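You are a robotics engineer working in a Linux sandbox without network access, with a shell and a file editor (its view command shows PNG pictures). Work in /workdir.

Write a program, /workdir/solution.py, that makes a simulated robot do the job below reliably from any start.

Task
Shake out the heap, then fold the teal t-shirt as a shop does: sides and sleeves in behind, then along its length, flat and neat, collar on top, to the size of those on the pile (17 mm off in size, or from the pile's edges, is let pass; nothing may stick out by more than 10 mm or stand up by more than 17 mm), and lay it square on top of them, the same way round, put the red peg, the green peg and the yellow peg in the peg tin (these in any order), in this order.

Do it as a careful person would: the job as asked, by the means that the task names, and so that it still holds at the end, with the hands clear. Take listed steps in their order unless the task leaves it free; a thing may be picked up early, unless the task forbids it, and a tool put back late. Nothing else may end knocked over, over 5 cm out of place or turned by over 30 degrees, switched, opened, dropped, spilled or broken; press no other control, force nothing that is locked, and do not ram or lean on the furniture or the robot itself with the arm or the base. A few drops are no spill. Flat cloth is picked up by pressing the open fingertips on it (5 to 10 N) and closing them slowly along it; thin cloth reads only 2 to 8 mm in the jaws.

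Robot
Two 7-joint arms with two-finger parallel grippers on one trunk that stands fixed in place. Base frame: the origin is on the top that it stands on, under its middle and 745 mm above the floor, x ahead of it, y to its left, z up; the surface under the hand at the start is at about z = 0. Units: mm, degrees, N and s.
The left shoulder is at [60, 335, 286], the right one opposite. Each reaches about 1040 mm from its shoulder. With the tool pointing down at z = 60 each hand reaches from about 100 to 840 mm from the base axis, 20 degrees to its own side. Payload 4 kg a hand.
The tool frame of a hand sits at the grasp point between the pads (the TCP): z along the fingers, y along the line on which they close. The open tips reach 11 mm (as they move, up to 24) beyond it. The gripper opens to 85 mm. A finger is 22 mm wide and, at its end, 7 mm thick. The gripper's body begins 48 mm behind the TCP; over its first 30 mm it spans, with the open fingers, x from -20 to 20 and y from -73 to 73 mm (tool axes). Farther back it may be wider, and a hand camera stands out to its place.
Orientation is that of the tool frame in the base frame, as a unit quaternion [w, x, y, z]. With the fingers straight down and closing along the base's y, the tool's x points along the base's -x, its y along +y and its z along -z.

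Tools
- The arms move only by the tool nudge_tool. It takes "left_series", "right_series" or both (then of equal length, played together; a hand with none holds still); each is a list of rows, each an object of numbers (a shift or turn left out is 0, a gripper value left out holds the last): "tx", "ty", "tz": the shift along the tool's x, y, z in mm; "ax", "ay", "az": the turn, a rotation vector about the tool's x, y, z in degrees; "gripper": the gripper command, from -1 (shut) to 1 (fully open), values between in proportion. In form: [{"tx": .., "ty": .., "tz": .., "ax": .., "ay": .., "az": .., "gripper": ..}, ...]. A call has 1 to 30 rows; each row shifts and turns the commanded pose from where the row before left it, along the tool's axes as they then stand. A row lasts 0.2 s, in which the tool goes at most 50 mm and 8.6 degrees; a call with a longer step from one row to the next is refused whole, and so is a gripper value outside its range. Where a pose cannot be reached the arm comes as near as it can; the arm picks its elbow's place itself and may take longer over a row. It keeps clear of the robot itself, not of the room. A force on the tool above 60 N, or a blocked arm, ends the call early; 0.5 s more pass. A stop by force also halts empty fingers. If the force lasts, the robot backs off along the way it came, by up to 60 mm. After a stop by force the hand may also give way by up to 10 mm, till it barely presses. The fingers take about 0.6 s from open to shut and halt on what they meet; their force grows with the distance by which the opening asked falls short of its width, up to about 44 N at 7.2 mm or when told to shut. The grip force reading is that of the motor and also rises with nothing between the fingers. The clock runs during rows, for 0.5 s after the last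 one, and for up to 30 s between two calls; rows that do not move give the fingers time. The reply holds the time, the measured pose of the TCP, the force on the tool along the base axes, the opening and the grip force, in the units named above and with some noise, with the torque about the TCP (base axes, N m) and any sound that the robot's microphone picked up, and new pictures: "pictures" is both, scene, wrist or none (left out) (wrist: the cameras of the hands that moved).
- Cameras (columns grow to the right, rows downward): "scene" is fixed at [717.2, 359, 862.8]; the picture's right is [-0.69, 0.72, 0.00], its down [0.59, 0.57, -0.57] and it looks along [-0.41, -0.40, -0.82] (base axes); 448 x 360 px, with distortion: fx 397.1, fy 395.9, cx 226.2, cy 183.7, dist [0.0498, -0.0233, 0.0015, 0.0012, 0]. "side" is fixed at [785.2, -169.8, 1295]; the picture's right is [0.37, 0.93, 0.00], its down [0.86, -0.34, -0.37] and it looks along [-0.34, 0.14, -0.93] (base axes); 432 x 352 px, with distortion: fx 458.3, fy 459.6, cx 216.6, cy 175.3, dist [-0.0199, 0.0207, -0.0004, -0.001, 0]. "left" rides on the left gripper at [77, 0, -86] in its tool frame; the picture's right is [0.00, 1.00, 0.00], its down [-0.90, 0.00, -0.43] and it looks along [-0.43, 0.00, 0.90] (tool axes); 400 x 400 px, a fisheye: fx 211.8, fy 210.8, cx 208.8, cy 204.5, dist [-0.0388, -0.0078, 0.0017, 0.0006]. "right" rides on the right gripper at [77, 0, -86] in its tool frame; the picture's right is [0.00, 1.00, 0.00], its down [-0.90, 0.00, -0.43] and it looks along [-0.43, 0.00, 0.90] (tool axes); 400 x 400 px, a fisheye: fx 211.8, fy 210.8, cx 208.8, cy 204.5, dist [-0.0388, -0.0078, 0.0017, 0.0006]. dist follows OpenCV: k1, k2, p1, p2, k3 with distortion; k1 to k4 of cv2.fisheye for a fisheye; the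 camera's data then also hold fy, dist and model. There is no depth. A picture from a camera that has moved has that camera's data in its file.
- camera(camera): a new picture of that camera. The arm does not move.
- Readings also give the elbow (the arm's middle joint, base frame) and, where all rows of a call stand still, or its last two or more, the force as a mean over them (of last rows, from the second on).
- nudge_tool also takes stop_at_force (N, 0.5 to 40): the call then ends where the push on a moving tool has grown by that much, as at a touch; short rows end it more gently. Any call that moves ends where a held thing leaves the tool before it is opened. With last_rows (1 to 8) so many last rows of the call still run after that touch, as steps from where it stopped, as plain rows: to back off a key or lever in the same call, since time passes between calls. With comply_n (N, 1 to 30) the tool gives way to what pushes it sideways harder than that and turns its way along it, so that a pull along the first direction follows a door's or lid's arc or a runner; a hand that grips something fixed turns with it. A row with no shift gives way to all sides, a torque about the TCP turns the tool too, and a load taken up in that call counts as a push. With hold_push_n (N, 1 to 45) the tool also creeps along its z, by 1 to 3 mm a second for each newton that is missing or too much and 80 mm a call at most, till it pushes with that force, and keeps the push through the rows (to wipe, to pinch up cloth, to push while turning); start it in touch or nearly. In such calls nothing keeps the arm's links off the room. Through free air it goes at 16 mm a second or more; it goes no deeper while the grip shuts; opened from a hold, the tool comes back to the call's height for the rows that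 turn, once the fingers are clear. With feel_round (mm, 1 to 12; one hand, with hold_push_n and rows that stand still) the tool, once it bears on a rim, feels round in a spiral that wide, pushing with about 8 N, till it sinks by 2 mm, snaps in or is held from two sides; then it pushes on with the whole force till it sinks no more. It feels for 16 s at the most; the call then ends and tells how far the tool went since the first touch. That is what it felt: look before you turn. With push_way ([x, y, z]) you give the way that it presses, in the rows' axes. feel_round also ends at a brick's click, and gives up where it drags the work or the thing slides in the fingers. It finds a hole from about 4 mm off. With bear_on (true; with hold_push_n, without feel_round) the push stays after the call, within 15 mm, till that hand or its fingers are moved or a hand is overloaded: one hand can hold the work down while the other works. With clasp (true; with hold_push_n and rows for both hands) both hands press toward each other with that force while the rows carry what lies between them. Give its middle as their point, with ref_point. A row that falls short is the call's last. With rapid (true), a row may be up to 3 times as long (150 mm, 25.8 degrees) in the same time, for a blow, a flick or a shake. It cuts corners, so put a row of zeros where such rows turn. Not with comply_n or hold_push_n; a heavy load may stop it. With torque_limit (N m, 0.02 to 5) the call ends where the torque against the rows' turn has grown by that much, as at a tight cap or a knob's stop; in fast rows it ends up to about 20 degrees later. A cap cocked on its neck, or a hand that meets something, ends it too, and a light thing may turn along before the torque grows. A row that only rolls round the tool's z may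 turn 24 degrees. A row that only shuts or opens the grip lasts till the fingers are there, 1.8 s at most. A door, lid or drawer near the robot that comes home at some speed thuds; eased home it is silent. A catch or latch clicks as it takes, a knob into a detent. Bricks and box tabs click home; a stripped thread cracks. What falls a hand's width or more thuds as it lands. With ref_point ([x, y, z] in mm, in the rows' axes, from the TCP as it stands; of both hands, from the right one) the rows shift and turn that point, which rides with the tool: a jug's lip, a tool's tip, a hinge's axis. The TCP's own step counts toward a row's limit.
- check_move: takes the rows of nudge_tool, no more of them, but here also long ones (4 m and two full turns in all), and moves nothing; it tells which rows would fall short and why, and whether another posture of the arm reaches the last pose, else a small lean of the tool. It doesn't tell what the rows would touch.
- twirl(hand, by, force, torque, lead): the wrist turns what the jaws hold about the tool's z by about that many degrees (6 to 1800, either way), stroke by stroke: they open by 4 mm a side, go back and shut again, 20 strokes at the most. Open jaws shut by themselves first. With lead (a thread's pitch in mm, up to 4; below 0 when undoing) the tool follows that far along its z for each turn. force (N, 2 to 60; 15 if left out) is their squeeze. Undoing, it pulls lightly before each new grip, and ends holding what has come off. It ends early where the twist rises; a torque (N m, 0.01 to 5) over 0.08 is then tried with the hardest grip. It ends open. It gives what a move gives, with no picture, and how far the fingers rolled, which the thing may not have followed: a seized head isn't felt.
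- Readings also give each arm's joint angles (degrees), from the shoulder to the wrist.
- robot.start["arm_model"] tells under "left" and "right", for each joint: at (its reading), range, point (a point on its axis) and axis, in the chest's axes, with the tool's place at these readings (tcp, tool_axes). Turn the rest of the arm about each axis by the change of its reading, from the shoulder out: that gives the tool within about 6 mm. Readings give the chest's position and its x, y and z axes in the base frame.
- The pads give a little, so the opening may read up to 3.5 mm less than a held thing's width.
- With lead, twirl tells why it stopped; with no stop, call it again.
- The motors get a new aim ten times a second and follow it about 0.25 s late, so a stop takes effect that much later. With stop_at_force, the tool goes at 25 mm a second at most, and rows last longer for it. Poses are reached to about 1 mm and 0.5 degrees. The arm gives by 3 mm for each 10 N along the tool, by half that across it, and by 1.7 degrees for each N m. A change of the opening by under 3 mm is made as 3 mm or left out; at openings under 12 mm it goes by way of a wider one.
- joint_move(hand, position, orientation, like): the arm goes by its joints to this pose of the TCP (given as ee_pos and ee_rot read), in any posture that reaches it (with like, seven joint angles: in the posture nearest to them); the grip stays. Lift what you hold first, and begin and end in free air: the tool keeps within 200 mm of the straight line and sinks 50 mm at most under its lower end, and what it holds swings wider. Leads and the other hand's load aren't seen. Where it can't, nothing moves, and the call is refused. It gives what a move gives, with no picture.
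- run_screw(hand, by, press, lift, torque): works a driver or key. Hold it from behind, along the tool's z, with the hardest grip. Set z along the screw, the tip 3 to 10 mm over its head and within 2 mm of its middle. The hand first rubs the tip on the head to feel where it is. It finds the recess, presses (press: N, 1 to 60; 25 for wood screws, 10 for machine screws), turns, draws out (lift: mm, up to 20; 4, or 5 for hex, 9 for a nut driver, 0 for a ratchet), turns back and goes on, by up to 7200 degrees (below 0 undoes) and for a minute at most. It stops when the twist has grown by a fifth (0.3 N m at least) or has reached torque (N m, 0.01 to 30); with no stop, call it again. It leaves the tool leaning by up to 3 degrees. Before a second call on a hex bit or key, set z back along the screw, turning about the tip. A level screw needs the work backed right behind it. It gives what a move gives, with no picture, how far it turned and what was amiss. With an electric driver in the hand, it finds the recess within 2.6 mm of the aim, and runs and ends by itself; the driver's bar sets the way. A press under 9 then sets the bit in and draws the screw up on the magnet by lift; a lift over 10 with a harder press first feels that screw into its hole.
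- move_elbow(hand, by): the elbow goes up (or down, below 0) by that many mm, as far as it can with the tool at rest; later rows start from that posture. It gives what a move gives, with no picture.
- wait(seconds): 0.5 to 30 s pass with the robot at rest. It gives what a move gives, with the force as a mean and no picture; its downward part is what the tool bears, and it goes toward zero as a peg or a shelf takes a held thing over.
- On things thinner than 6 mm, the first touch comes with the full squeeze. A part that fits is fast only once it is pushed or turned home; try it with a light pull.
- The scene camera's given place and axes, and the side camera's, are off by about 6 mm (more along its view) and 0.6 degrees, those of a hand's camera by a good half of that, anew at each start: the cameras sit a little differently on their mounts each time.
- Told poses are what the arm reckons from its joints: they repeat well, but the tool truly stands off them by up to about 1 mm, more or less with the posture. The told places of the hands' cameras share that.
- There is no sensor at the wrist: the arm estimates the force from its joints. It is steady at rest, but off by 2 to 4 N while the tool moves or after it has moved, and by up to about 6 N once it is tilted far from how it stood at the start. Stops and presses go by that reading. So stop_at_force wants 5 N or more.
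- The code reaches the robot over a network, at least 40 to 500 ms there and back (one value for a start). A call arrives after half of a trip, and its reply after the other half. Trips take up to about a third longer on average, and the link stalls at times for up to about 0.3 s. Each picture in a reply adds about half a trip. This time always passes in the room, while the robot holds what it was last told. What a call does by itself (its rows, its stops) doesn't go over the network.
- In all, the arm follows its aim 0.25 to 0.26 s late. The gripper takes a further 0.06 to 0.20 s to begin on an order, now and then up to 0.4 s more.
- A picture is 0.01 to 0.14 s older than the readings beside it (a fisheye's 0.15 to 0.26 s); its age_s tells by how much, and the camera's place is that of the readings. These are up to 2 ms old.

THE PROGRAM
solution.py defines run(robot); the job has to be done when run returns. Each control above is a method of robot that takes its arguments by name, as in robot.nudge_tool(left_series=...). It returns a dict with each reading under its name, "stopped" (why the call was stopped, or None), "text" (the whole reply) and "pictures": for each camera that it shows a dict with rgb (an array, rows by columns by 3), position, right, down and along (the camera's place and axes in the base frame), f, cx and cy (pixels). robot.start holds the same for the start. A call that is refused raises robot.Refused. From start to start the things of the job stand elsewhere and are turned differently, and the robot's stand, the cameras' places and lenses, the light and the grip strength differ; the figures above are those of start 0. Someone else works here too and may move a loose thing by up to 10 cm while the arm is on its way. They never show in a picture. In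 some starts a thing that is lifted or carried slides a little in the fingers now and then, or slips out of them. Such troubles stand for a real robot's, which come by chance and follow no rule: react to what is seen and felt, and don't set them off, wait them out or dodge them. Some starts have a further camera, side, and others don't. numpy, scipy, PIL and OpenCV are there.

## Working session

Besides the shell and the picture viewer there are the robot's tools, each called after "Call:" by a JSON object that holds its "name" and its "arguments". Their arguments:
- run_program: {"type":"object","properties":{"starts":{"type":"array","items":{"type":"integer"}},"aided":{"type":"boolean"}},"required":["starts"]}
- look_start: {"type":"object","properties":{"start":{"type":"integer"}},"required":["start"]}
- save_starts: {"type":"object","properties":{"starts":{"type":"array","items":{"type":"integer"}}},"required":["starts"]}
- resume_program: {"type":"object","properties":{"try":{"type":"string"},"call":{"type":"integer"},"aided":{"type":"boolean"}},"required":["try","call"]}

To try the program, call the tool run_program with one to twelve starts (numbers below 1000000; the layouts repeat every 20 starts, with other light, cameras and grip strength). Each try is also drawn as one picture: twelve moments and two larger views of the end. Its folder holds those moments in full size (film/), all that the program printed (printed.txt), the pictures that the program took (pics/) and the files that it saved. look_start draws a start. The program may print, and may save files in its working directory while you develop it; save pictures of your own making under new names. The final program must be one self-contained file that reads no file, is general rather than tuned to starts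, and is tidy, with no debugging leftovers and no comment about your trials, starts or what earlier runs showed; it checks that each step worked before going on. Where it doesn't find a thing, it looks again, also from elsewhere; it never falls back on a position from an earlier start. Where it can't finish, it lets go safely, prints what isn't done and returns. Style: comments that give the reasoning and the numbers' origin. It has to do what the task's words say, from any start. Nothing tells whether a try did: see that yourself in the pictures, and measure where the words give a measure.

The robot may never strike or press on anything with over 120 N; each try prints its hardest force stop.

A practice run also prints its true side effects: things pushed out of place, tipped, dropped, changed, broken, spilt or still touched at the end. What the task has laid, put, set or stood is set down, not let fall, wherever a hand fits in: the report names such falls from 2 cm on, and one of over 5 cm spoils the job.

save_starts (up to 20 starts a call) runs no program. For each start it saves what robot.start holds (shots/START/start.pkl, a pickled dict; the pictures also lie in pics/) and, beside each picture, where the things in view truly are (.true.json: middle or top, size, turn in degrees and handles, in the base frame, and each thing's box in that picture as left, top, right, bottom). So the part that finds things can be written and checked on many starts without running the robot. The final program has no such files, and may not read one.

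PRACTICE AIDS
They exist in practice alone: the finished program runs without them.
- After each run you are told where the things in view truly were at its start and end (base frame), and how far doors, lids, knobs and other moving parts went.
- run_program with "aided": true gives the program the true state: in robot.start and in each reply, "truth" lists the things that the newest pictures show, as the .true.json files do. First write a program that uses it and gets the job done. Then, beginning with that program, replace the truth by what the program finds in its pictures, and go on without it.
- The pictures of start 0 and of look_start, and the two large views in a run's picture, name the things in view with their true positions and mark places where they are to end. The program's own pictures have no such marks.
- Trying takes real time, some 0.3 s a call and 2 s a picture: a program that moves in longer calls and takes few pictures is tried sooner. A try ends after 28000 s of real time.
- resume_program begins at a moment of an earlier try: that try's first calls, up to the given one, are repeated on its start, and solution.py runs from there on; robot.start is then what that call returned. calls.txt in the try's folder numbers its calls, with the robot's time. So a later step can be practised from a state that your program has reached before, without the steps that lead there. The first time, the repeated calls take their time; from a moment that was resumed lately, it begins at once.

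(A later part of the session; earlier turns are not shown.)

```bash
cd /workdir; cat src/c_vision.py src/d_table.py
```

```text
# ------------------------------------------------------------------ vision

CELL = 2.0                       # mm a cell of the table map, about one pixel of a top view
MAP_X = np.arange(40, 800, CELL)
MAP_Y = np.arange(-760, 760, CELL)
MAP = np.stack(np.meshgrid(MAP_X, MAP_Y, indexing='ij'), -1)

# Hue range (degrees), least saturation and least value (of 255).
COLOURS = {
    'teal': (152, 208, 45, 18),
    'pink': (300, 346, 70, 40),
    'magenta': (305, 335, 90, 40),
    'orange': (12, 27, 135, 70),
    'blue': (210, 245, 90, 35),
    'red': (347, 372, 110, 45),
    'green': (95, 151, 70, 35),
    'yellow': (36, 62, 135, 80),
    'print': (43, 75, 90, 90),
}


def project(picture, points):
    """Pixels of base-frame points; far outside the picture where unseen."""
    d = np.asarray(points, float) - picture['position']
    x, y, z = d @ picture['right'], d @ picture['down'], d @ picture['along']
    k = picture.get('dist', np.zeros(5))
    if picture.get('model') == 'fisheye':
        r = np.hypot(x, y) + 1e-9
        t = np.arctan2(r, z)
        gain = t * np.polyval([k[3], k[2], k[1], k[0], 1], t * t) / r
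        a, b, seen = x * gain, y * gain, t < 1.1
    else:
        seen = z > np.hypot(x, y)
        x, y = x / np.where(seen, z, 1e9), y / np.where(seen, z, 1e9)
        r2 = x * x + y * y
        gain = np.polyval([k[4], k[1], k[0], 1], r2)
        a = x * gain + 2 * k[2] * x * y + k[3] * (r2 + 2 * x * x)
        b = y * gain + k[2] * (r2 + 2 * y * y) + 2 * k[3] * x * y
    uv = np.stack([picture['f'] * a + picture['cx'],
                   picture.get('fy', picture['f']) * b + picture['cy']], -1)
    return np.where(seen[..., None], uv, -99.0)


def at_height(xy, z):
    xy = np.asarray(xy, float)
    return np.concatenate([xy, np.full(xy.shape[:-1] + (1,), float(z))], -1)


def balanced(picture):
    """The picture with its colour cast taken out, judged by the table's wood,
    whose red, green and blue stand about as 100 : 83 : 66."""
    rgb = picture['rgb']
    h, s, v = hsv(rgb)
    wood = (h > 15) & (h < 64) & (s > 35) & (s < 135) & (v > 80) & (v < 250)
    if wood.sum() < 2000:
        return picture
    gain = np.array([100, 83, 66]) / np.median(rgb[wood], axis=0)
    gain = np.clip(gain / gain.mean(), 0.85, 1.15)
    return dict(picture, rgb=np.clip(rgb * gain, 0, 255).astype(np.uint8))


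def corrected(picture, rotation, error):
    """A hand camera's picture with its place put right. error is by how much it
    displaces things 480 mm away (tool axes); the told errors of place and of
    axes weigh about the same there, so half is laid to each."""
    half = rotation.apply(error) / 2
    tilt = Rotation.from_rotvec(np.cross(half, rotation.apply([0, 0, 1])) / 480)
    axes = {name: tilt.apply(np.array(picture[name], float)) for name in ('right', 'down', 'along')}
    return dict(picture, position=picture['position'] - half, **axes)


def flatten(picture, z, grid=MAP):
    """The picture laid on the plane at height z, and where that is valid.

    A hand camera's own open fingers cover its picture from 0.15 rad below the
    axis on, save a gap of 0.28 rad to either side.
    """
    uv = project(picture, at_height(grid, z)).astype(np.float32)
    u, v = uv[..., 0], uv[..., 1]
    rows, columns = picture['rgb'].shape[:2]
    valid = (u > 1) & (v > 1) & (u < columns - 2) & (v < rows - 2)
    if picture.get('model') == 'fisheye':
        below = (v - picture['cy']) / picture['f']
        aside = abs(u - picture['cx']) / picture['f']
        valid &= (below < 0.15) | ((aside < 0.26) & (below < 0.55))
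    return cv2.remap(picture['rgb'], u, v, cv2.INTER_LINEAR), valid


def hsv(rgb):
    h, s, v = cv2.split(cv2.cvtColor(rgb, cv2.COLOR_RGB2HSV_FULL).astype(np.float32))
    return h * (360 / 256), s, v


def coloured(rgb, name):
    low, high, saturation, value = COLOURS[name]
    h, s, v = hsv(rgb)
    return ((h - low) % 360 <= high - low) & (s >= saturation) & (v >= value)


def wooden(rgb):
    h, s, v = hsv(rgb)
    return (h > 20) & (h < 64) & (s > 48) & (s < 138) & (v > 60)


def disc(radius):
    n = 2 * int(round(radius / CELL)) + 1
    return cv2.getStructuringElement(cv2.MORPH_ELLIPSE, (n, n))


def morph(mask, operation, radius):
    return cv2.morphologyEx(mask.astype(np.uint8), operation, disc(radius)) > 0


def largest(mask):
    labels, count = ndimage.label(mask)
    if not count:
        return mask
    return labels == 1 + np.argmax(np.bincount(labels.ravel())[1:])


def outline(mask, grid=MAP):
    contours, _ = cv2.findContours(mask.astype(np.uint8), cv2.RETR_EXTERNAL, cv2.CHAIN_APPROX_NONE)
    c = max(contours, key=len)[:, 0]
    return grid[c[:, 1], c[:, 0]]


def signed_depth(mask):
    """How far each cell lies inside the mask (mm); below zero outside it."""
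    inside, outside = (cv2.distanceTransform(m.astype(np.uint8), cv2.DIST_L2, 5) for m in (mask, ~mask))
    return (CELL * np.clip(np.where(mask, inside - 0.5, 0.5 - outside), -999, 999)).astype(np.float32)


def sample(field, xy):
    xy = np.asarray(xy, float)
    index = [(xy[..., 0] - MAP_X[0]) / CELL, (xy[..., 1] - MAP_Y[0]) / CELL]
    return ndimage.map_coordinates(field.astype(np.float32, copy=False), np.reshape(index, (2, -1)),
                                   output=float, order=1, mode='nearest').reshape(xy.shape[:-1])


def agreed(views, test):
    """Cells that pass the test in every view that shows them. What stands up
    is thrown a different way by each camera, so this keeps its footprint."""
    passed = np.logical_and.reduce([test(rgb) | ~valid for rgb, valid in views])
    return passed & np.logical_or.reduce([valid for _, valid in views])


def tealness(rgb):
    """Share of cloth in a cell, up to scale: 0 lies midway between the wood's
    and the cloth's colour, so a blurred edge is cut at its middle."""
    r, g, b = cv2.split(rgb.astype(np.float32))
    return ((g + b) / 2 - r) / (r + g + b + 30)


def displacement(first, second):
    """By how much things lie shifted in the second of two pictures from one place."""
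    (a, a_valid), (b, b_valid) = (flatten(picture, 20) for picture in (first, second))
    a, b = (cv2.GaussianBlur(tealness(rgb), (0, 0), 2.5) for rgb in (a, b))
    near = np.linalg.norm(MAP - first['position'][:2], axis=-1) < 300
    cells = morph(a_valid & b_valid & near, cv2.MORPH_ERODE, 30) & (np.hypot(*np.gradient(a)) > 0.004)
    if cells.sum() < 200:
        return np.zeros(2)
    return optimize.least_squares(lambda q: sample(b, MAP[cells] + q[:2]) - a[cells] + q[2] / 100,
                                  np.zeros(3), loss='soft_l1', f_scale=0.02).x[:2]


def relief(pictures, mask, floor):
    """The heights of a folded shirt's top, 10 mm in from its rim: at each place the
    plane, in steps of 1 mm, on which the grain of the cloth agrees best between the
    pictures. A broad patch finds the plane roughly, which rules out chance matches."""
    steps = np.arange(-150, 150.0)
    grid = MAP[mask].mean(0) + np.stack(np.meshgrid(steps, steps, indexing='ij'), -1)
    depth = sample(signed_depth(mask), grid)
    levels = np.arange(floor - 10, floor + 65)
    broad, fine = [], []
    for z in levels:
        grains = []
        for picture in pictures:
            rgb, valid = flatten(picture, z, grid)
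            light = np.log(rgb.astype(np.float32).sum(-1) + 20)
            grain = cv2.GaussianBlur(light, (0, 0), 0.9) - cv2.GaussianBlur(light, (0, 0), 4)
            grains.append((valid & (depth > 6)) * grain / np.sqrt(cv2.GaussianBlur(grain ** 2, (0, 0), 4) + 1e-5))
        score = sum(a * b for a, b in itertools.combinations(grains, 2))
        broad.append(cv2.GaussianBlur(score, (0, 0), 13))
        fine.append(cv2.GaussianBlur(score, (0, 0), 5))
    rough = ndimage.median_filter(levels[ndimage.gaussian_filter1d(broad, 2, axis=0).argmax(0)], 15)
    fine = np.where(abs(levels[:, None, None] - rough) < 9, ndimage.gaussian_filter1d(fine, 1, axis=0), -np.inf)
    return ndimage.median_filter(levels[fine.argmax(0)], 11)[depth > 10]


class Shirt:
    """What a set of top views shows of the teal shirt, whose outline lies at about
    height z. It is cut from its background at a level of tealness."""

    def __init__(self, pictures, z=4.0, level=-0.02):
        self.views = [flatten(p, z) for p in pictures]
        core = agreed(self.views, lambda rgb: coloured(rgb, 'teal'))
        core = largest(morph(core, cv2.MORPH_OPEN, 3))
        near = morph(core, cv2.MORPH_DILATE, 5)
        mask = core | (near & agreed(self.views, lambda rgb: tealness(rgb) > level))
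        # The print on the chest is yellow, and may lie on the rim of a fold.
        hull = morph(mask, cv2.MORPH_CLOSE, 50)
        yellow = [(coloured(rgb, 'print') | coloured(rgb, 'yellow')) & valid & hull for rgb, valid in self.views]
        self.print = morph(np.logical_or.reduce(yellow), cv2.MORPH_OPEN, 3)
        # Its disc is 44 mm across, and so not to be mistaken for a peg.
        self.chest_up = any(morph(cells, cv2.MORPH_OPEN, 10).any() for cells in yellow)
        mask |= hull & morph(self.print, cv2.MORPH_DILATE, 22)
        self.mask = ndimage.binary_fill_holes(largest(morph(mask, cv2.MORPH_CLOSE, 3)))
        self.area = self.mask.sum() * CELL ** 2
        if self.area:
            self.rim = outline(self.mask)
            self.middle = MAP[self.mask].mean(0)
            self.depth = signed_depth(self.mask)

    def outward(self, xy, radius=30.0):
        """The way out of the cloth at a point of its rim."""
        close = self.mask & (np.linalg.norm(MAP - xy, axis=-1) < radius)
        return unit(xy - MAP[close].mean(0)) if close.any() else unit(xy - self.middle)

    def tips(self):
        """Corners of the outline, each with the share of cloth round it
        (0.5 on a straight edge, 0.25 at a right angle)."""
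        kernel = disc(28).astype(np.float32)
        share = sample(cv2.filter2D(self.mask.astype(np.float32), -1, kernel / kernel.sum()), self.rim)
        share = ndimage.gaussian_filter1d(share, 1.5, mode='wrap')
        best = (share == ndimage.minimum_filter1d(share, 25, mode='wrap')) & (share < 0.46)
        return [(self.rim[i], share[i]) for i in np.flatnonzero(best)]

    def edge(self, start, direction, reach=330.0):
        """How far from start the cloth last ends along a direction."""
        steps = np.arange(0, reach)
        depth = sample(self.depth, start + steps[:, None] * direction)
        inside = np.flatnonzero(depth > 0)
        return steps[inside[-1]] + min(depth[inside[-1]], 1.0) if len(inside) else 0.0

    def hem(self, expected=None):
        """The best fit of the body's lower end, a U of the hem and 150 mm of each
        side: its frame, its width and the mean miss in mm."""
        across = np.linspace(-0.46, 0.46, 15)
        up = np.linspace(15, 150, 10)

        def misses(q):
            frame = Frame(q[:2], q[2])
            rim = frame.at(np.r_[0 * across, up, up], q[3] * np.r_[across, 0 * up + 0.5, 0 * up - 0.5])
            # Nothing lies beside a hem's corners, as the sleeves do beside a fold across the chest.
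            beside = frame.at(up[:4], np.array([[1], [-1]]) * (q[3] / 2 + 30))
            return np.r_[sample(self.depth, rim), np.maximum(0, sample(self.depth, beside).ravel() + 15),
                         0.5 * (q[3] - np.clip(q[3], WIDTH - 25, WIDTH + 8))]

        guesses = []
        for heading in np.arange(0, 360, 6.0):
            u, v = turned(self.rim, -heading).T
            sides = v[(u > u.min() + 25) & (u < u.min() + 130)]
            if len(sides):
                origin = turned([np.percentile(u, 6), (sides.min() + sides.max()) / 2], heading)
                guesses.append(np.r_[origin, heading, WIDTH - 10])
        if expected:
            guesses = [np.r_[expected.origin, expected.heading, WIDTH - 10]]
        guesses.sort(key=lambda q: abs(misses(q)).mean())
        fits = [optimize.least_squares(misses, q, loss='soft_l1', f_scale=4, max_nfev=25).x for q in guesses[:4]]
        best = min(fits, key=lambda q: abs(misses(q)).mean())
        return Frame(best[:2], wrap(best[2])), best[3], abs(misses(best)).sum() / 36

    def spread_out(self, hem):
        """The best fit of the whole open shirt, sleeves aside, starting from its
        hem. Gives a frame whose u runs from the hem's middle to the neck's, and
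        the worst faults in mm."""
        across = np.linspace(-0.44, 0.44, 9)
        up = np.linspace(20, 215, 9)
        out = np.array([62, 78, 94, 110, 126])
        notch = np.array([-45, -25, 0, 25, 45])

        def misses(q):
            frame, (width, length, tilt, lopsided) = Frame(q[:2], q[2]), q[3:]
            top = np.r_[out, -out, notch]
            drop = np.r_[SLOPE * (out - NECK), SLOPE * (out - NECK), 17 * (1 - (notch / NECK) ** 2)]
            u = np.r_[tilt * across, up, up, length - drop + lopsided * top / WIDTH]
            v = np.r_[width * across, 0 * up + width / 2, 0 * up - width / 2, top]
            return sample(self.depth, frame.at(u, v))

        fit = optimize.least_squares(misses, np.r_[hem.origin, hem.heading, WIDTH, LENGTH, 0, 0],
                                     loss='soft_l1', f_scale=4, max_nfev=40)
        width, length, tilt, lopsided = fit.x[3:]
        faults = {'narrow': WIDTH - width, 'short': LENGTH - length, 'skew': max(abs(tilt), abs(lopsided)),
                  'ragged': np.sort(abs(fit.fun))[-4:].mean(), 'creased': 100 * self.creases()}
        return Frame(fit.x[:2], wrap(fit.x[2])), faults

    def tucked(self, frame):
        """By how much the shorter sleeve fails to reach out, being doubled over."""
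        v = frame.local(self.rim)[:, 1]
        return SLEEVE - min(v.max(), -v.min())

    def creases(self):
        """The share of the cloth, 14 mm in from its rim, on which the shading
        changes sharply: by over 1.1 % a millimetre."""
        inner = (self.depth > 14) & ~morph(self.print, cv2.MORPH_DILATE, 26)
        shares = []
        for rgb, valid in self.views:
            light = np.log(cv2.GaussianBlur(rgb[..., 1:].astype(np.float32).sum(-1), (0, 0), 1.8) + 10)
            steep = np.hypot(*np.gradient(light)) / CELL > 0.011
            if (inner & valid).any():
                shares.append(steep[inner & valid].mean())
        return float(np.mean(shares)) if shares else 1.0


def package(mask, heading=None):
    """Frame, greatest length and greatest width of a folded shirt. Its long sides give
    the heading; the collar's end is the one whose corners are cut by the shoulders."""
    rim = outline(mask)
    known = heading is not None
    if not known:
        box = cv2.boxPoints(cv2.minAreaRect(rim.astype(np.float32)))
        heading = bearing(max(box[1] - box[0], box[2] - box[1], key=np.linalg.norm))
    for _ in range(2):
        u, v = turned(rim, -heading).T
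        flank = abs(u - (u.min() + u.max()) / 2) < 0.36 * np.ptp(u)
        lines = [np.polyfit(u[flank & side], v[flank & side], 1) for side in (v > v.mean(), v < v.mean())]
        heading += np.degrees(np.arctan(np.mean(lines, 0)[0]))
    local = turned(rim, -heading)
    frame = Frame(turned((local.min(0) + local.max(0)) / 2, heading), heading)
    if not known and frame.local(MAP[mask]).mean(0)[0] < 0:
        frame.heading += 180
    frame.heading = wrap(frame.heading)
    return (frame, *(np.ptp(local, axis=0) + CELL / 2))


def sides(mask, frame, length, width):
    """How far out from a frame's origin a folded shirt reaches: all along its left side,
    its right side and its fold, rounded corners left out, and at the collar's points."""
    u, v = frame.local(outline(mask)).T
    found = [np.array([out[abs(along - at) < 6].max(initial=0) for at in np.linspace(-0.34, 0.34, 18) * span]
                      + [out.max()]) for along, out, span in ((u, v, length), (u, -v, length), (v, u, width))]
    return found + [np.array([-u.min()])]


class Table:
    """Where the top is bare, and where things stand up from it."""

    def __init__(self):
        self.bare = np.zeros(MAP.shape[:2], bool)
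        self.tall = np.zeros(MAP.shape[:2], bool)
        self.known = np.zeros(MAP.shape[:2], bool)

    def update(self, pictures, shirt):
        """What the shirt hides stays as it was last seen; at first it is bare."""
        views = [flatten(p, 0) for p in pictures]
        seen = np.logical_or.reduce([valid for _, valid in views])
        bare = np.logical_or.reduce([wooden(rgb) & valid for rgb, valid in views])
        hidden = morph(shirt.mask | np.logical_or.reduce(
            [coloured(rgb, 'teal') & valid for rgb, valid in views]), cv2.MORPH_DILATE, 10)
        tall = np.zeros_like(bare)
        # The tray's rim, the pile and the tin, each laid on the plane of its top.
        for name, z in (('orange', 60), ('pink', 50), ('blue', 44)):
            tops = agreed([flatten(p, z) for p in pictures], lambda rgb: coloured(rgb, name))
            tall |= ndimage.binary_fill_holes(morph(tops, cv2.MORPH_OPEN, 8))
        for name in PEGS:
            peg = np.logical_or.reduce([coloured(rgb, name) & valid for rgb, valid in views])
            bare &= ~morph(morph(peg, cv2.MORPH_OPEN, 2), cv2.MORPH_DILATE, 4)
        self.bare = np.where(hidden, self.bare | ~self.known, np.where(seen, bare & ~tall, self.bare))
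        self.tall = np.where(seen & ~hidden, tall, self.tall)
        self.known |= seen
        free = largest(morph(morph(self.bare, cv2.MORPH_CLOSE, 2), cv2.MORPH_OPEN, 10))
        self.room = signed_depth(free)
        self.headroom = -signed_depth(self.tall)

    def cramped(self, xy, closing, opening):
        """By how many mm a hand that pinches here lacks room: for its fingertips
        on the bare top, and for its knuckles, 30 mm farther out, beside tall things."""
        frame = Frame(xy, closing)
        corners = np.array([[-1], [1]]), np.array([-11, 11])
        tips = frame.at(corners[0] * (opening / 2 + 7), corners[1])
        knuckles = frame.at(corners[0] * (opening / 2 + 30), corners[1] * 1.8)
        return max(0, 4 - sample(self.room, tips).min(), 4 - sample(self.headroom, knuckles).min())

    def lane(self):
        """The frame at the hem's middle in which the open shirt has most room,
        collar away from the robot and as well within both arms' reach as may be."""
        u = np.array([-40, 0, 25, 90, 160, 230, 260, 310, 370, LENGTH])
        v = np.array([140, 160, 180, 160, 160, 160, 195, 205, 165, NECK])
        rim = np.c_[np.tile(u, 3), np.r_[v, -v, 0 * v]]
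        origins = np.stack(np.meshgrid(np.arange(200, 291, 5.0), np.arange(-300, 301, 3.0)), -1).reshape(-1, 2)
        options = []
        for heading in np.arange(-15, 16, 3.0):
            points = origins[:, None] + turned(rim, heading)
            room = np.minimum(sample(self.room, points), sample(self.headroom, points) - 12)
            cost = ((np.maximum(0, 26 - room) ** 2).sum(1) + 0.5 * heading ** 2
                    + 0.04 * (290 - origins[:, 0]) ** 2 + 0.006 * origins[:, 1] ** 2)
            options.append((cost.min(), heading, origins[np.argmin(cost)]))
        _, heading, origin = min(options, key=lambda option: option[0])
        return Frame(origin, heading)
```

```bash
cd /workdir; cat src/e_cloth.py src/f_open.py
```

```text
# ------------------------------------------------------------ handling cloth

class Spot:
    """A place to pinch: the point between the fingertips, the bearing out of
    the cloth along which they close, and how far that may be turned."""

    def __init__(self, xy, outward, opening=40.0, freedom=0.0, floor=0.5):
        self.xy, self.outward, self.opening = np.asarray(xy, float), outward, opening
        self.freedom, self.floor = freedom, floor

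    def poses(self, hand, then=0.0, facing=None):
        """The costs and the poses that have both fingertips on the floor, best first.

        The wrist must be free to turn by then degrees afterwards. The hand may
        lean only about the line of closing, else one fingertip would lift; less
        far towards the camera's side, where the camera would meet the table.
        """
        lean = np.arange(-30, 46, 3.0)
        c, s = way(lean)
        reach = tip_reach(self.opening)
        costs, poses = [], []
        for slew in np.arange(-self.freedom, self.freedom + 1, 15.0):
            for heading in wrap(self.outward + slew + np.array([90, 270])) if facing is None else [facing]:
                # The pad, 22 mm wide, lands on its corner when it leans.
                poses.append(np.c_[self.xy - np.outer((reach - 8) * s, way(heading)),
                                   self.floor + reach * c + 11 * abs(s), 0 * lean + heading, np.outer(lean, way(heading))])
                wound = abs(heading + then + 25 * SIDE[hand])
                costs.append(abs(lean) + 2 * strain(hand, poses[-1]) + 0.4 * abs(slew) + 0.03 * abs(heading + then / 2)
                             + 2 * max(0, wound - 135) + 6 * abs(heading - unwound(hand, self.xy, heading, 150)))
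        costs, poses = np.concatenate(costs), np.concatenate(poses)
        best = np.argsort(costs)[:120]
        return costs[best], poses[best]


def pinch_poses(spots, then=0.0):
    """The cost and the poses of the best pinches that keep the hands 30 mm apart."""
    costs, poses = zip(*(spot.poses(hand, then) for hand, spot in spots.items()))
    total = costs[0] if len(spots) == 1 else costs[0][:, None] + costs[1] + 8 * np.maximum(0, 30 - gaps(*poses))
    best = np.unravel_index(total.argmin(), total.shape)
    return total.min(), {hand: options[i] for hand, options, i in zip(spots, poses, best)}


def approach(poses):
    """The way down to pinches, from 130 mm above them."""
    return [{hand: eased(hand, shifted(p, dz=130)) for hand, p in poses.items()},
            {hand: shifted(p, dz=14) for hand, p in poses.items()}]


def wiped(hand, p, wipe):
    """Poses that draw the fingertips along the cloth from p, and then lift them."""
    tip = tip_of(p)
    out = tip_pose(hand, tip[:2] + wipe, tip[2], p[3], p[4:])
    return out, eased(hand, shifted(out, dz=70))


def together(path):
    """Poses of both hands, one pair after the other, as legs."""
    return {hand: [poses[hand] for poses in path] for hand in path[0]}


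class Hands:
    """Looking, pinching, carrying and letting go."""

    def __init__(self, robot):
        self.robot = robot
        self.arms = Arms(robot)
        self.table = Table()
        self.lane = None
        self.shirt = None
        self.pictures = []
        self.errors = {hand: np.zeros(3) for hand in HANDS}

    def photo(self, hand):
        return corrected(balanced(self.arms.read['pictures'][hand]), self.arms.rotation(hand), self.errors[hand])

    def calibrate(self):
        """Turned about the upright through its own lens, a hand camera must see
        the same table. By how much it does not, tells how far off it sits."""
        shots, turns = [], []
        for heading in (55, -55):
            self.arms.travel({hand: pose([465, SIDE[hand] * 130] - 77 * way(heading), 400, heading)
                              for hand in HANDS}, 'wrist')
            shots.append({hand: self.photo(hand) for hand in HANDS})
            turns.append(attitude(pose((0, 0), 0, heading)).as_matrix()[:2, :2])
        for hand in HANDS:
            error = np.linalg.solve(turns[1] - turns[0], displacement(shots[0][hand], shots[1][hand]))
            if np.linalg.norm(error) < 16:
                self.errors[hand][:2] += error

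    def look(self, y=None, z=4.0):
        """Both hand cameras from 400 mm up: each sees the whole lane past its fingers."""
        arms = self.arms
        y = self.lane.at(LENGTH / 2, 0)[1] if y is None else y
        posts = {hand: eased(hand, pose([390, y + SIDE[hand] * 135], 400)) for hand in HANDS}
        arms.travel(posts, 'wrist')
        self.pictures = [self.photo(hand) for hand in HANDS]
        for hand in HANDS:
            # The upper arm's roll creeps from move to move, till the elbows get in the way.
            if abs(arms.joints(hand)[2]) > 20:
                arms.repose(hand, posts[hand])
        self.shirt = Shirt(self.pictures, z)
        self.table.update(self.pictures, self.shirt)

    def view_from_above(self, xy, z):
        """The right hand's picture, with its camera over xy and its TCP at height z."""
        self.arms.travel({'right': eased('right', pose(xy - [70, 0], z))}, 'wrist')
        self.picture = self.photo('right')
        return self.picture

    def park(self, hand):
        self.arms.travel({hand: HOME[hand]})

    def pinch(self, spots, then=0.0, pinned=1.0, least=0.8):
        """Press the open fingertips on the cloth and shut them along it.

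        Pinned, the hand moves in as the jaws shut, so that the inner finger
        stands still and the cloth behind it is not dragged.
        """
        arms = self.arms
        poses = pinch_poses(spots, then)[1]
        arms.move({hand: [(p, spots[hand].opening) for p in leg] for hand, leg in together(approach(poses)).items()})
        free = {hand: arms.force(hand)[2] for hand in poses}
        arms.move({hand: [(p, None, 2)] for hand, p in poses.items()}, loaded=True)
        legs = {}
        for hand, spot in spots.items():
            # The arm gives 0.3 mm a newton; 5 to 10 N are wanted.
            push = arms.force(hand)[2] - free[hand]
            p = shifted(poses[hand], dz=0.3 * (max(push, 0) - np.clip(push, 4, 8)))
            closing = way(wrap(p[3] + 90, 180, middle=spot.outward))
            legs[hand] = []
            for left in (0.8, 0.6, 0.4, 0.2, 0.0):
                inward = -closing * (1 - left) * (spot.opening / 2 - 2) * pinned
                rise = tip_reach(left * spot.opening) - tip_reach(spot.opening)
                legs[hand].append((shifted(p, *inward, rise), left * spot.opening))
            legs[hand].append((legs[hand][-1][0], 0, 3))
        arms.insist(legs, loaded=True)
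        for hand in spots:
            if not self.holding(hand) or arms.opening(hand) < least:
                raise Missed('the %s hand got too little cloth' % hand)
        return {hand: arms.goal[hand] for hand in spots}

    def holding(self, hand):
        """Empty jaws read 0; cloth reads 2 to 8 mm, a wad of it more."""
        return 0.8 < self.arms.opening(hand) < 27

    def check_grip(self):
        for hand in HANDS:
            if not self.holding(hand):
                raise Trouble('the cloth has slipped from the %s hand' % hand)

    def release(self, hands=HANDS, opening=34, wipe=None):
        """Open, and draw the fingers out along themselves. A pinch leaves a ridge;
        a wipe (mm, out of the cloth) strokes it flat with the inner finger."""
        legs = {}
        for hand in hands:
            p = self.arms.goal[hand]
            if wipe is None:
                out = shifted(p, *(-45 * pointing(p)))
                legs[hand] = [(shifted(p, dz=2), opening), (shifted(p, dz=4), opening, 2), out,
                              eased(hand, shifted(out, dz=45))]
            else:
                out, up = wiped(hand, p, wipe)
                legs[hand] = [(shifted(p, dz=2), opening), (shifted(p, *(4 * unit(wipe)), 1), opening, 2),
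                              (out, opening, 4), up]
        self.arms.insist(legs)

    def pair(self, u, v, z, half, headings, turn=0.0, lean=0.0):
        """Poses with the fingertips round a point of the lane, half to each side of it.
        With turn 0 they stand abreast; lean sets the wrists apart."""
        line = way(self.lane.heading + 90 + turn)
        poses = {}
        for hand in HANDS:
            xy = self.lane.at(u, v) + SIDE[hand] * half * line
            poses[hand] = tip_pose(hand, xy, z, unwound(hand, xy, headings[hand], 145), -SIDE[hand] * lean * line)
        return poses

    def carry(self, path, **options):
        self.arms.move(together(path), **options)

    def abandon(self):
        """After a mishap: lay down in the lane whatever the hands still hold."""
        arms = self.arms
        for _ in range(3):
            try:
                held = [hand for hand in HANDS if self.holding(hand)]
                if any(tip_of(arms.goal[hand])[2] > 50 for hand in held):
                    self.carry([{hand: eased(hand, shifted(p, dz=max(0, 300 - p[2]))) for hand, p in arms.goal.items()}])
                    headings = {hand: np.clip(arms.goal[hand][3], -90, 90) for hand in HANDS}
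                    if len(held) == 2:
                        # Nearer together than they are, for taut cloth would snap back when let go.
                        half = np.linalg.norm(arms.position('left') - arms.position('right')) / 2 - 30
                        path = [self.pair(u, 0, z, np.clip(half, 70, 140), headings, lean=6)
                                for u, z in ((340, 460), (20, 12))]
                    else:
                        side, idle = SIDE[held[0]], OTHER[held[0]]
                        path = [dict(self.pair(u, -side * 150, z, 150, headings), **{idle: shifted(HOME[idle], dz=100)})
                                for u, z in ((120, 500), (340, 490), (20, 12))]
                    self.carry(path)
                # Jaws that read empty may still have a thread of cloth.
                shut = [hand for hand in HANDS if arms.opening(hand) < 27]
                if shut:
                    self.release(shut)
                return
            except Trouble as trouble:
                print('Trying again:', trouble)


# -------------------------------------------------------- opening the shirt

HOIST = 170.0        # how far up the lane the shirt is shaken
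HIGH = 475.0         # and how high: clear of the table, by any two corners
HOLD = 125.0         # how far out the shoulders are held
PASSES = 20          # shakes at most, in one attempt

# The most that an open shirt may be amiss: in mm, and the percentage of it that is creased.
FLAT = {'narrow': 14, 'short': 14, 'skew': 25, 'ragged': 11, 'creased': 9}


class Opener(Hands):
    """Brings the shirt from any lie to open, face down, collar away."""

    def open_shirt(self):
        """Lift, shake and lay down till the shirt lies flat; gives its frame.
        Each pass frees the end that hangs, and keeps the folds of the end that it holds."""
        ends = None          # where the hands last let go
        swap = None          # the hem's frame, if it was laid down for the hands to change places
        tried = []           # corners that gave no hold
        history = []
        for count in range(PASSES):
            shirt = self.find_shirt()
            hem, width, miss = shirt.hem(swap)
            frame, faults = shirt.spread_out(hem)
            whole = miss < 7 and faults['short'] < 70
            ready = whole and not shirt.chest_up and self.in_lane(frame)
            # A small fault that many passes have not cured is let pass.
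            flat = ready and all(faults[name] < limit * (1 + 0.15 * max(0, count - 7)) for name, limit in FLAT.items())
            shoulders = ready and self.shoulder_spots(frame)
            # A doubled sleeve adds two layers to the fold; most come free when the shirt hangs by its shoulders.
            if flat and (shirt.tucked(frame) < 15 or history.count('shoulders') > 1 or not shoulders):
                return frame
            try:
                spots = [self.corner_spot(hem, width, side) for side in (1, -1)]
                if self.table.tall[shirt.mask].mean() > 0.25:
                    history.append('fetch')
                    ends = swap = None
                    self.fetch()
                elif shoulders and (flat or history[-1:] == ['hem']):
                    history.append('shoulders')
                    ends, swap = self.shoulder_pass(shoulders), None
                elif all(spots) and width > 265 and miss < (14 if swap else 6.5) and history[-4:] != ['hem'] * 4:
                    history.append('hem')
                    crossed = shirt.chest_up if whole else None
                    if swap:
                        crossed = np.linalg.norm(spots[0].xy - ends[0]) < np.linalg.norm(spots[1].xy - ends[0])
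                    ends, swap = self.hem_pass(hem, spots, crossed)
                else:
                    history.append('tips')
                    spots = self.tip_spots(ends, tried) if len(tried) < 8 else {}
                    tried += [spot.xy for spot in spots.values()]
                    ends, swap, tried = self.tip_pass(spots) if spots else self.fetch(), None, []
            except Trouble as trouble:
                print('Trying again:', trouble)
                if not isinstance(trouble, Missed):
                    ends = swap = None
                self.abandon()
        raise Trouble('the shirt would not lie open')

    def find_shirt(self):
        """Over the lane, then to both sides of it. Even in a tight heap it covers 150 cm2."""
        for y in (None, 280, -280):
            self.look(y)
            if self.shirt.area > 15000:
                return self.shirt
        raise Trouble('the teal shirt was not found')

    def in_lane(self, frame):
        """Near its place, the shoulders on the table, and room for a hand at each side."""
        ends = self.lane.local(frame.at([0, LENGTH], 0))
        return (abs(ends[:, 1]).max() < 50 and abs(ends[0, 0]) < 60
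                and sample(self.table.room, frame.at(LENGTH - 25, [-72, 72])).min() > 4
                and all(self.table.cramped(frame.at(50, side * (WIDTH / 2 - 27)), frame.heading + 90, 40) < 2
                        for side in (1, -1)))

    def fetch(self):
        """Bring the shirt to the lane with one hand, when it lies on other things or
        offers no two corners. It is taken well inside its rim, at whatever height it is felt."""
        arms, shirt = self.arms, self.shirt
        inner = MAP[shirt.depth > min(32, shirt.depth.max() - 3)]
        hand = HANDS[int(shirt.middle[1] < 0)]
        cost = (np.linalg.norm(inner - self.lane.at(0, 0), axis=1)
                + 5 * strain(hand, np.array([pose(xy, 60) for xy in inner])))
        spot = Spot(inner[cost.argmin()], 90)
        self.park(OTHER[hand])
        p = spot.poses(hand)[1][0]
        arms.move({hand: [(shifted(p, dz=200), spot.opening), shifted(p, dz=110)]})
        spot.floor += max(0, arms.touch_down(hand, p[2])[2] - p[2] - 1)
        p = self.pinch({hand: spot}, pinned=0)[hand]
        arms.move({hand: [shifted(p, dz=60), tip_pose(hand, spot.xy, 480, p[3])]}, step=30)
        self.abandon()

    def corner_spot(self, hem, width, side):
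        """Across the hem, 14 mm in from the side seam, so that both layers come."""
        u, v = hem.local(self.shirt.rim).T
        near = np.hypot(u, v - side * width / 2) < 90
        corner = np.argmax(np.where(near, side * v - u, -999))
        for inward in range(14, 45, 6) if near.any() else ():
            start = hem.at(u[corner] + 60, v[corner] - side * inward)
            edge = self.shirt.edge(start, -way(hem.heading), 90)
            spot = Spot(start - (edge - 10) * way(hem.heading), hem.heading + 180, freedom=30)
            if not self.table.cramped(spot.xy, spot.outward, spot.opening):
                return spot
        return None

    def hem_pass(self, hem, spots, wanted):
        """Lift by the hem, shake, and lay down again towards the robot.

        The face on top stays on top if the left hand has the hem's left corner,
        and is turned under if the hands are crossed over. Where the wrong face
        would come up, the hem is laid down a quarter turn on instead, so that
        the hands can change places.
        """
        options = []
        for crossed in (False, True):
            held = dict(zip(HANDS, spots[::-1] if crossed else spots))
            then = wrap(self.lane.heading - hem.heading + 180 * crossed)
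            wrong = wanted is not None and crossed != wanted
            options.append((pinch_poses(held, then)[0] + 8 * max(0, abs(then) - 110) + 150 * wrong, held, then, wrong))
        _, held, then, wrong = min(options, key=lambda option: option[0])
        grips = self.pinch(held, then, pinned=0.5, least=2.3)
        headings = {hand: grips[hand][3] + then for hand in HANDS}
        half = WIDTH / 2 - 15
        self.hoist(grips, half - 4, headings)
        picture = self.shake(half - 4, headings)
        if wrong or (wanted is None and self.print_shows(picture)):
            return self.lay_across(half, headings)
        # The shoulders come down beyond their place, so that they are dragged flat; the wipe drags 30 mm more.
        self.carry([self.pair(LENGTH + 65, 0, 410, half, headings, lean=15), self.pair(120, 0, 40, half, headings),
                    self.pair(45, 0, 9, half, headings), self.pair(45, 0, 6, half - 2, headings)])
        return self.let_lie(-way(self.lane.heading)), None

    def print_shows(self, picture):
        """Whether the print is seen on the far face of the hanging shirt, which would come up."""
        v, z = np.meshgrid(np.arange(-130, 130, CELL), np.arange(70, 330, CELL))
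        uv = project(picture, np.dstack([self.lane.at(HOIST, v), z])).astype(np.float32)
        rgb = cv2.remap(picture['rgb'], uv[..., 0], uv[..., 1], cv2.INTER_LINEAR)
        within = ndimage.binary_fill_holes(morph(coloured(rgb, 'teal'), cv2.MORPH_CLOSE, 8))
        return (coloured(rgb, 'print') & within).sum() * CELL ** 2 > 400

    def shoulder_spots(self, frame):
        spots = {}
        for hand in HANDS:
            start = frame.at(300, SIDE[hand] * HOLD)
            edge = self.shirt.edge(start, way(frame.heading), 150)
            spots[hand] = Spot(start + (edge - 10) * way(frame.heading), frame.heading, freedom=15)
        return None if any(self.table.cramped(s.xy, s.outward, s.opening) for s in spots.values()) else spots

    def shoulder_pass(self, spots):
        grips = self.pinch(spots, pinned=0.5)
        headings = {hand: grips[hand][3] for hand in HANDS}
        half = np.linalg.norm(spots['left'].xy - spots['right'].xy) / 2
        self.hoist(grips, half - 3, headings)
        self.shake(half - 3, headings)
        return self.lay_away(half, headings, 365, wipe=True)

    def tip_spots(self, ends, tried):
        """Two sharp corners far apart. After a lay that showed no hem, one of them
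        lies well off the line by which the shirt hung, so that the next lay differs."""
        shirt = self.shirt
        found = []
        places = shirt.tips() + [(xy, 0.62) for xy in shirt.rim[::20]]
        for xy, share in places:
            outward = shirt.outward(xy)
            for bite in (14, 24):
                spot = Spot(xy - bite * outward, bearing(outward), freedom=15)
                if not self.table.cramped(spot.xy, spot.outward, spot.opening):
                    again = sum(np.linalg.norm(spot.xy - old) < 12 for old in tried)
                    found.append((spot, 400 * share + bite + 40 * again, {hand: spot.poses(hand)[0][0] for hand in HANDS}))
                    break
        options = []
        for left, left_cost, left_reach in found:
            for right, right_cost, right_reach in found:
                span = left.xy - right.xy
                distance, aslant = np.linalg.norm(span), abs(wrap(bearing(span) - 90))
                # Hands in file need more room than hands abreast.
                if distance < 150 + 2 * max(0, aslant - 45) or aslant > 100:
                    continue
                cost = (left_cost + right_cost + 0.7 * (left_reach['left'] + right_reach['right'])
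                        - min(distance, 330) + 0.2 * aslant)
                if ends is not None:
                    off = abs(Frame(ends[0], bearing(ends[1] - ends[0])).local([left.xy, right.xy])[:, 1])
                    cost += -min(off.max(), 170) + 0.5 * off.min()
                options.append((cost, {'left': left, 'right': right}))
        for _, spots in sorted(options, key=lambda option: option[0])[:12]:
            poses = pinch_poses(spots)[1]
            if gaps(*(p[None] for p in poses.values())) > 20 and self.arms.reaches(together(approach(poses))):
                return spots
        return {}

    def tip_pass(self, spots):
        """Lift by two corners, draw them apart till the cloth is taut, shake, lay down."""
        grips = self.pinch(spots, pinned=0.3)
        half = np.linalg.norm(grips['left'][:2] - grips['right'][:2]) / 2
        headings = dict.fromkeys(HANDS, self.lane.heading)
        self.hoist(grips, half, headings)

        def pull():
            return (self.arms.force('right') - self.arms.force('left'))[:2] @ way(self.lane.heading + 90) / 2

        # No two points of the shirt lie more than 540 mm apart; it stretches by 3 mm a newton.
        while pull() < 4 and half < 265:
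            half += 25 if half < 190 else 15
            self.carry([self.pair(HOIST, 0, HIGH, half, headings, lean=15)], loaded=True)
            self.check_grip()
        half -= 6 + np.clip(1.6 * (pull() - 2.5), 0, 20)
        self.shake(half, headings)
        # A wide span is from sleeve to sleeve, and the hem hangs 340 mm below it.
        return self.lay_away(half, headings, 340 if half > 175 else 420)

    def hoist(self, grips, half, headings):
        self.carry([{hand: shifted(p, dz=45) for hand, p in grips.items()},
                    self.pair(HOIST, 0, HIGH, half, headings, lean=15)])
        self.check_grip()

    def shake(self, half, headings):
        self.carry([self.pair(HOIST, 0, HIGH + dz, half, headings, lean=15) for dz in (0, -80, 20, -80, 20, 0)],
                   step=140, rapid=True, pictures='scene')
        self.check_grip()
        return balanced(self.arms.read['pictures']['scene'])

    def lay_away(self, half, headings, hanging, wipe=False):
        """Up the lane. The lower edge comes down at a flat angle, which keeps it
        from curling; nearer than x = 185 the cloth would swing against the trunk."""
        first, last = max(-80, 185 - self.lane.origin[0]), min(hanging + 20, LENGTH - 55)
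        spans = np.arange(half, 60, -5)
        room = sample(self.table.room, self.lane.at(np.array([[[last]], [[last - 70]]]), np.array([[1], [-1]]) * spans))
        fits = spans[room.min((0, 1)) > 28]
        narrow = fits[0] if len(fits) else min(half, 130)
        self.carry([self.pair(first, 0, hanging + 25, half, headings, lean=15),
                    self.pair(first + 190, 0, hanging - 100, half, headings, lean=8),
                    self.pair(last - 120, 0, 110, half, headings),
                    self.pair(last - 35, 0, 30, narrow, headings), self.pair(last, 0, 7, narrow - 2, headings)])
        return self.let_lie(way(self.lane.heading) if wipe else None)

    def across(self, half, headings, turn):
        """The way to lay the hem along the lane, on the side nearer to both arms.
        The arms pass each other only low down, so the turn is ended there."""
        side = -1 if self.lane.at(HOIST, 0)[1] > 0 else 1
        stations = ((-60, 440, 0.4), (-120, 240, 0.9), (80, 35, 1.0), (105, 7, 1.0))
        return side, [self.pair(165, side * v, z, half, {hand: headings[hand] + share * turn for hand in HANDS}, share * turn)
                      for v, z, share in stations]

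    def lay_across(self, half, headings):
        for turn in (-90, 90) if self.lane.at(HOIST, 0)[1] > 0 else (90, -90):
            side, path = self.across(half, headings, turn)
            if self.arms.reaches(together(path)):
                break
        self.carry(path)
        ends = self.let_lie(side * way(self.lane.heading + 90), 22)
        return ends, Frame(np.mean(ends, 0), self.lane.heading - 90 * side)

    def let_lie(self, outward, wipe=45):
        ends = [self.arms.position(hand)[:2] for hand in HANDS]
        self.release(wipe=None if outward is None else wipe * outward)
        return ends
```

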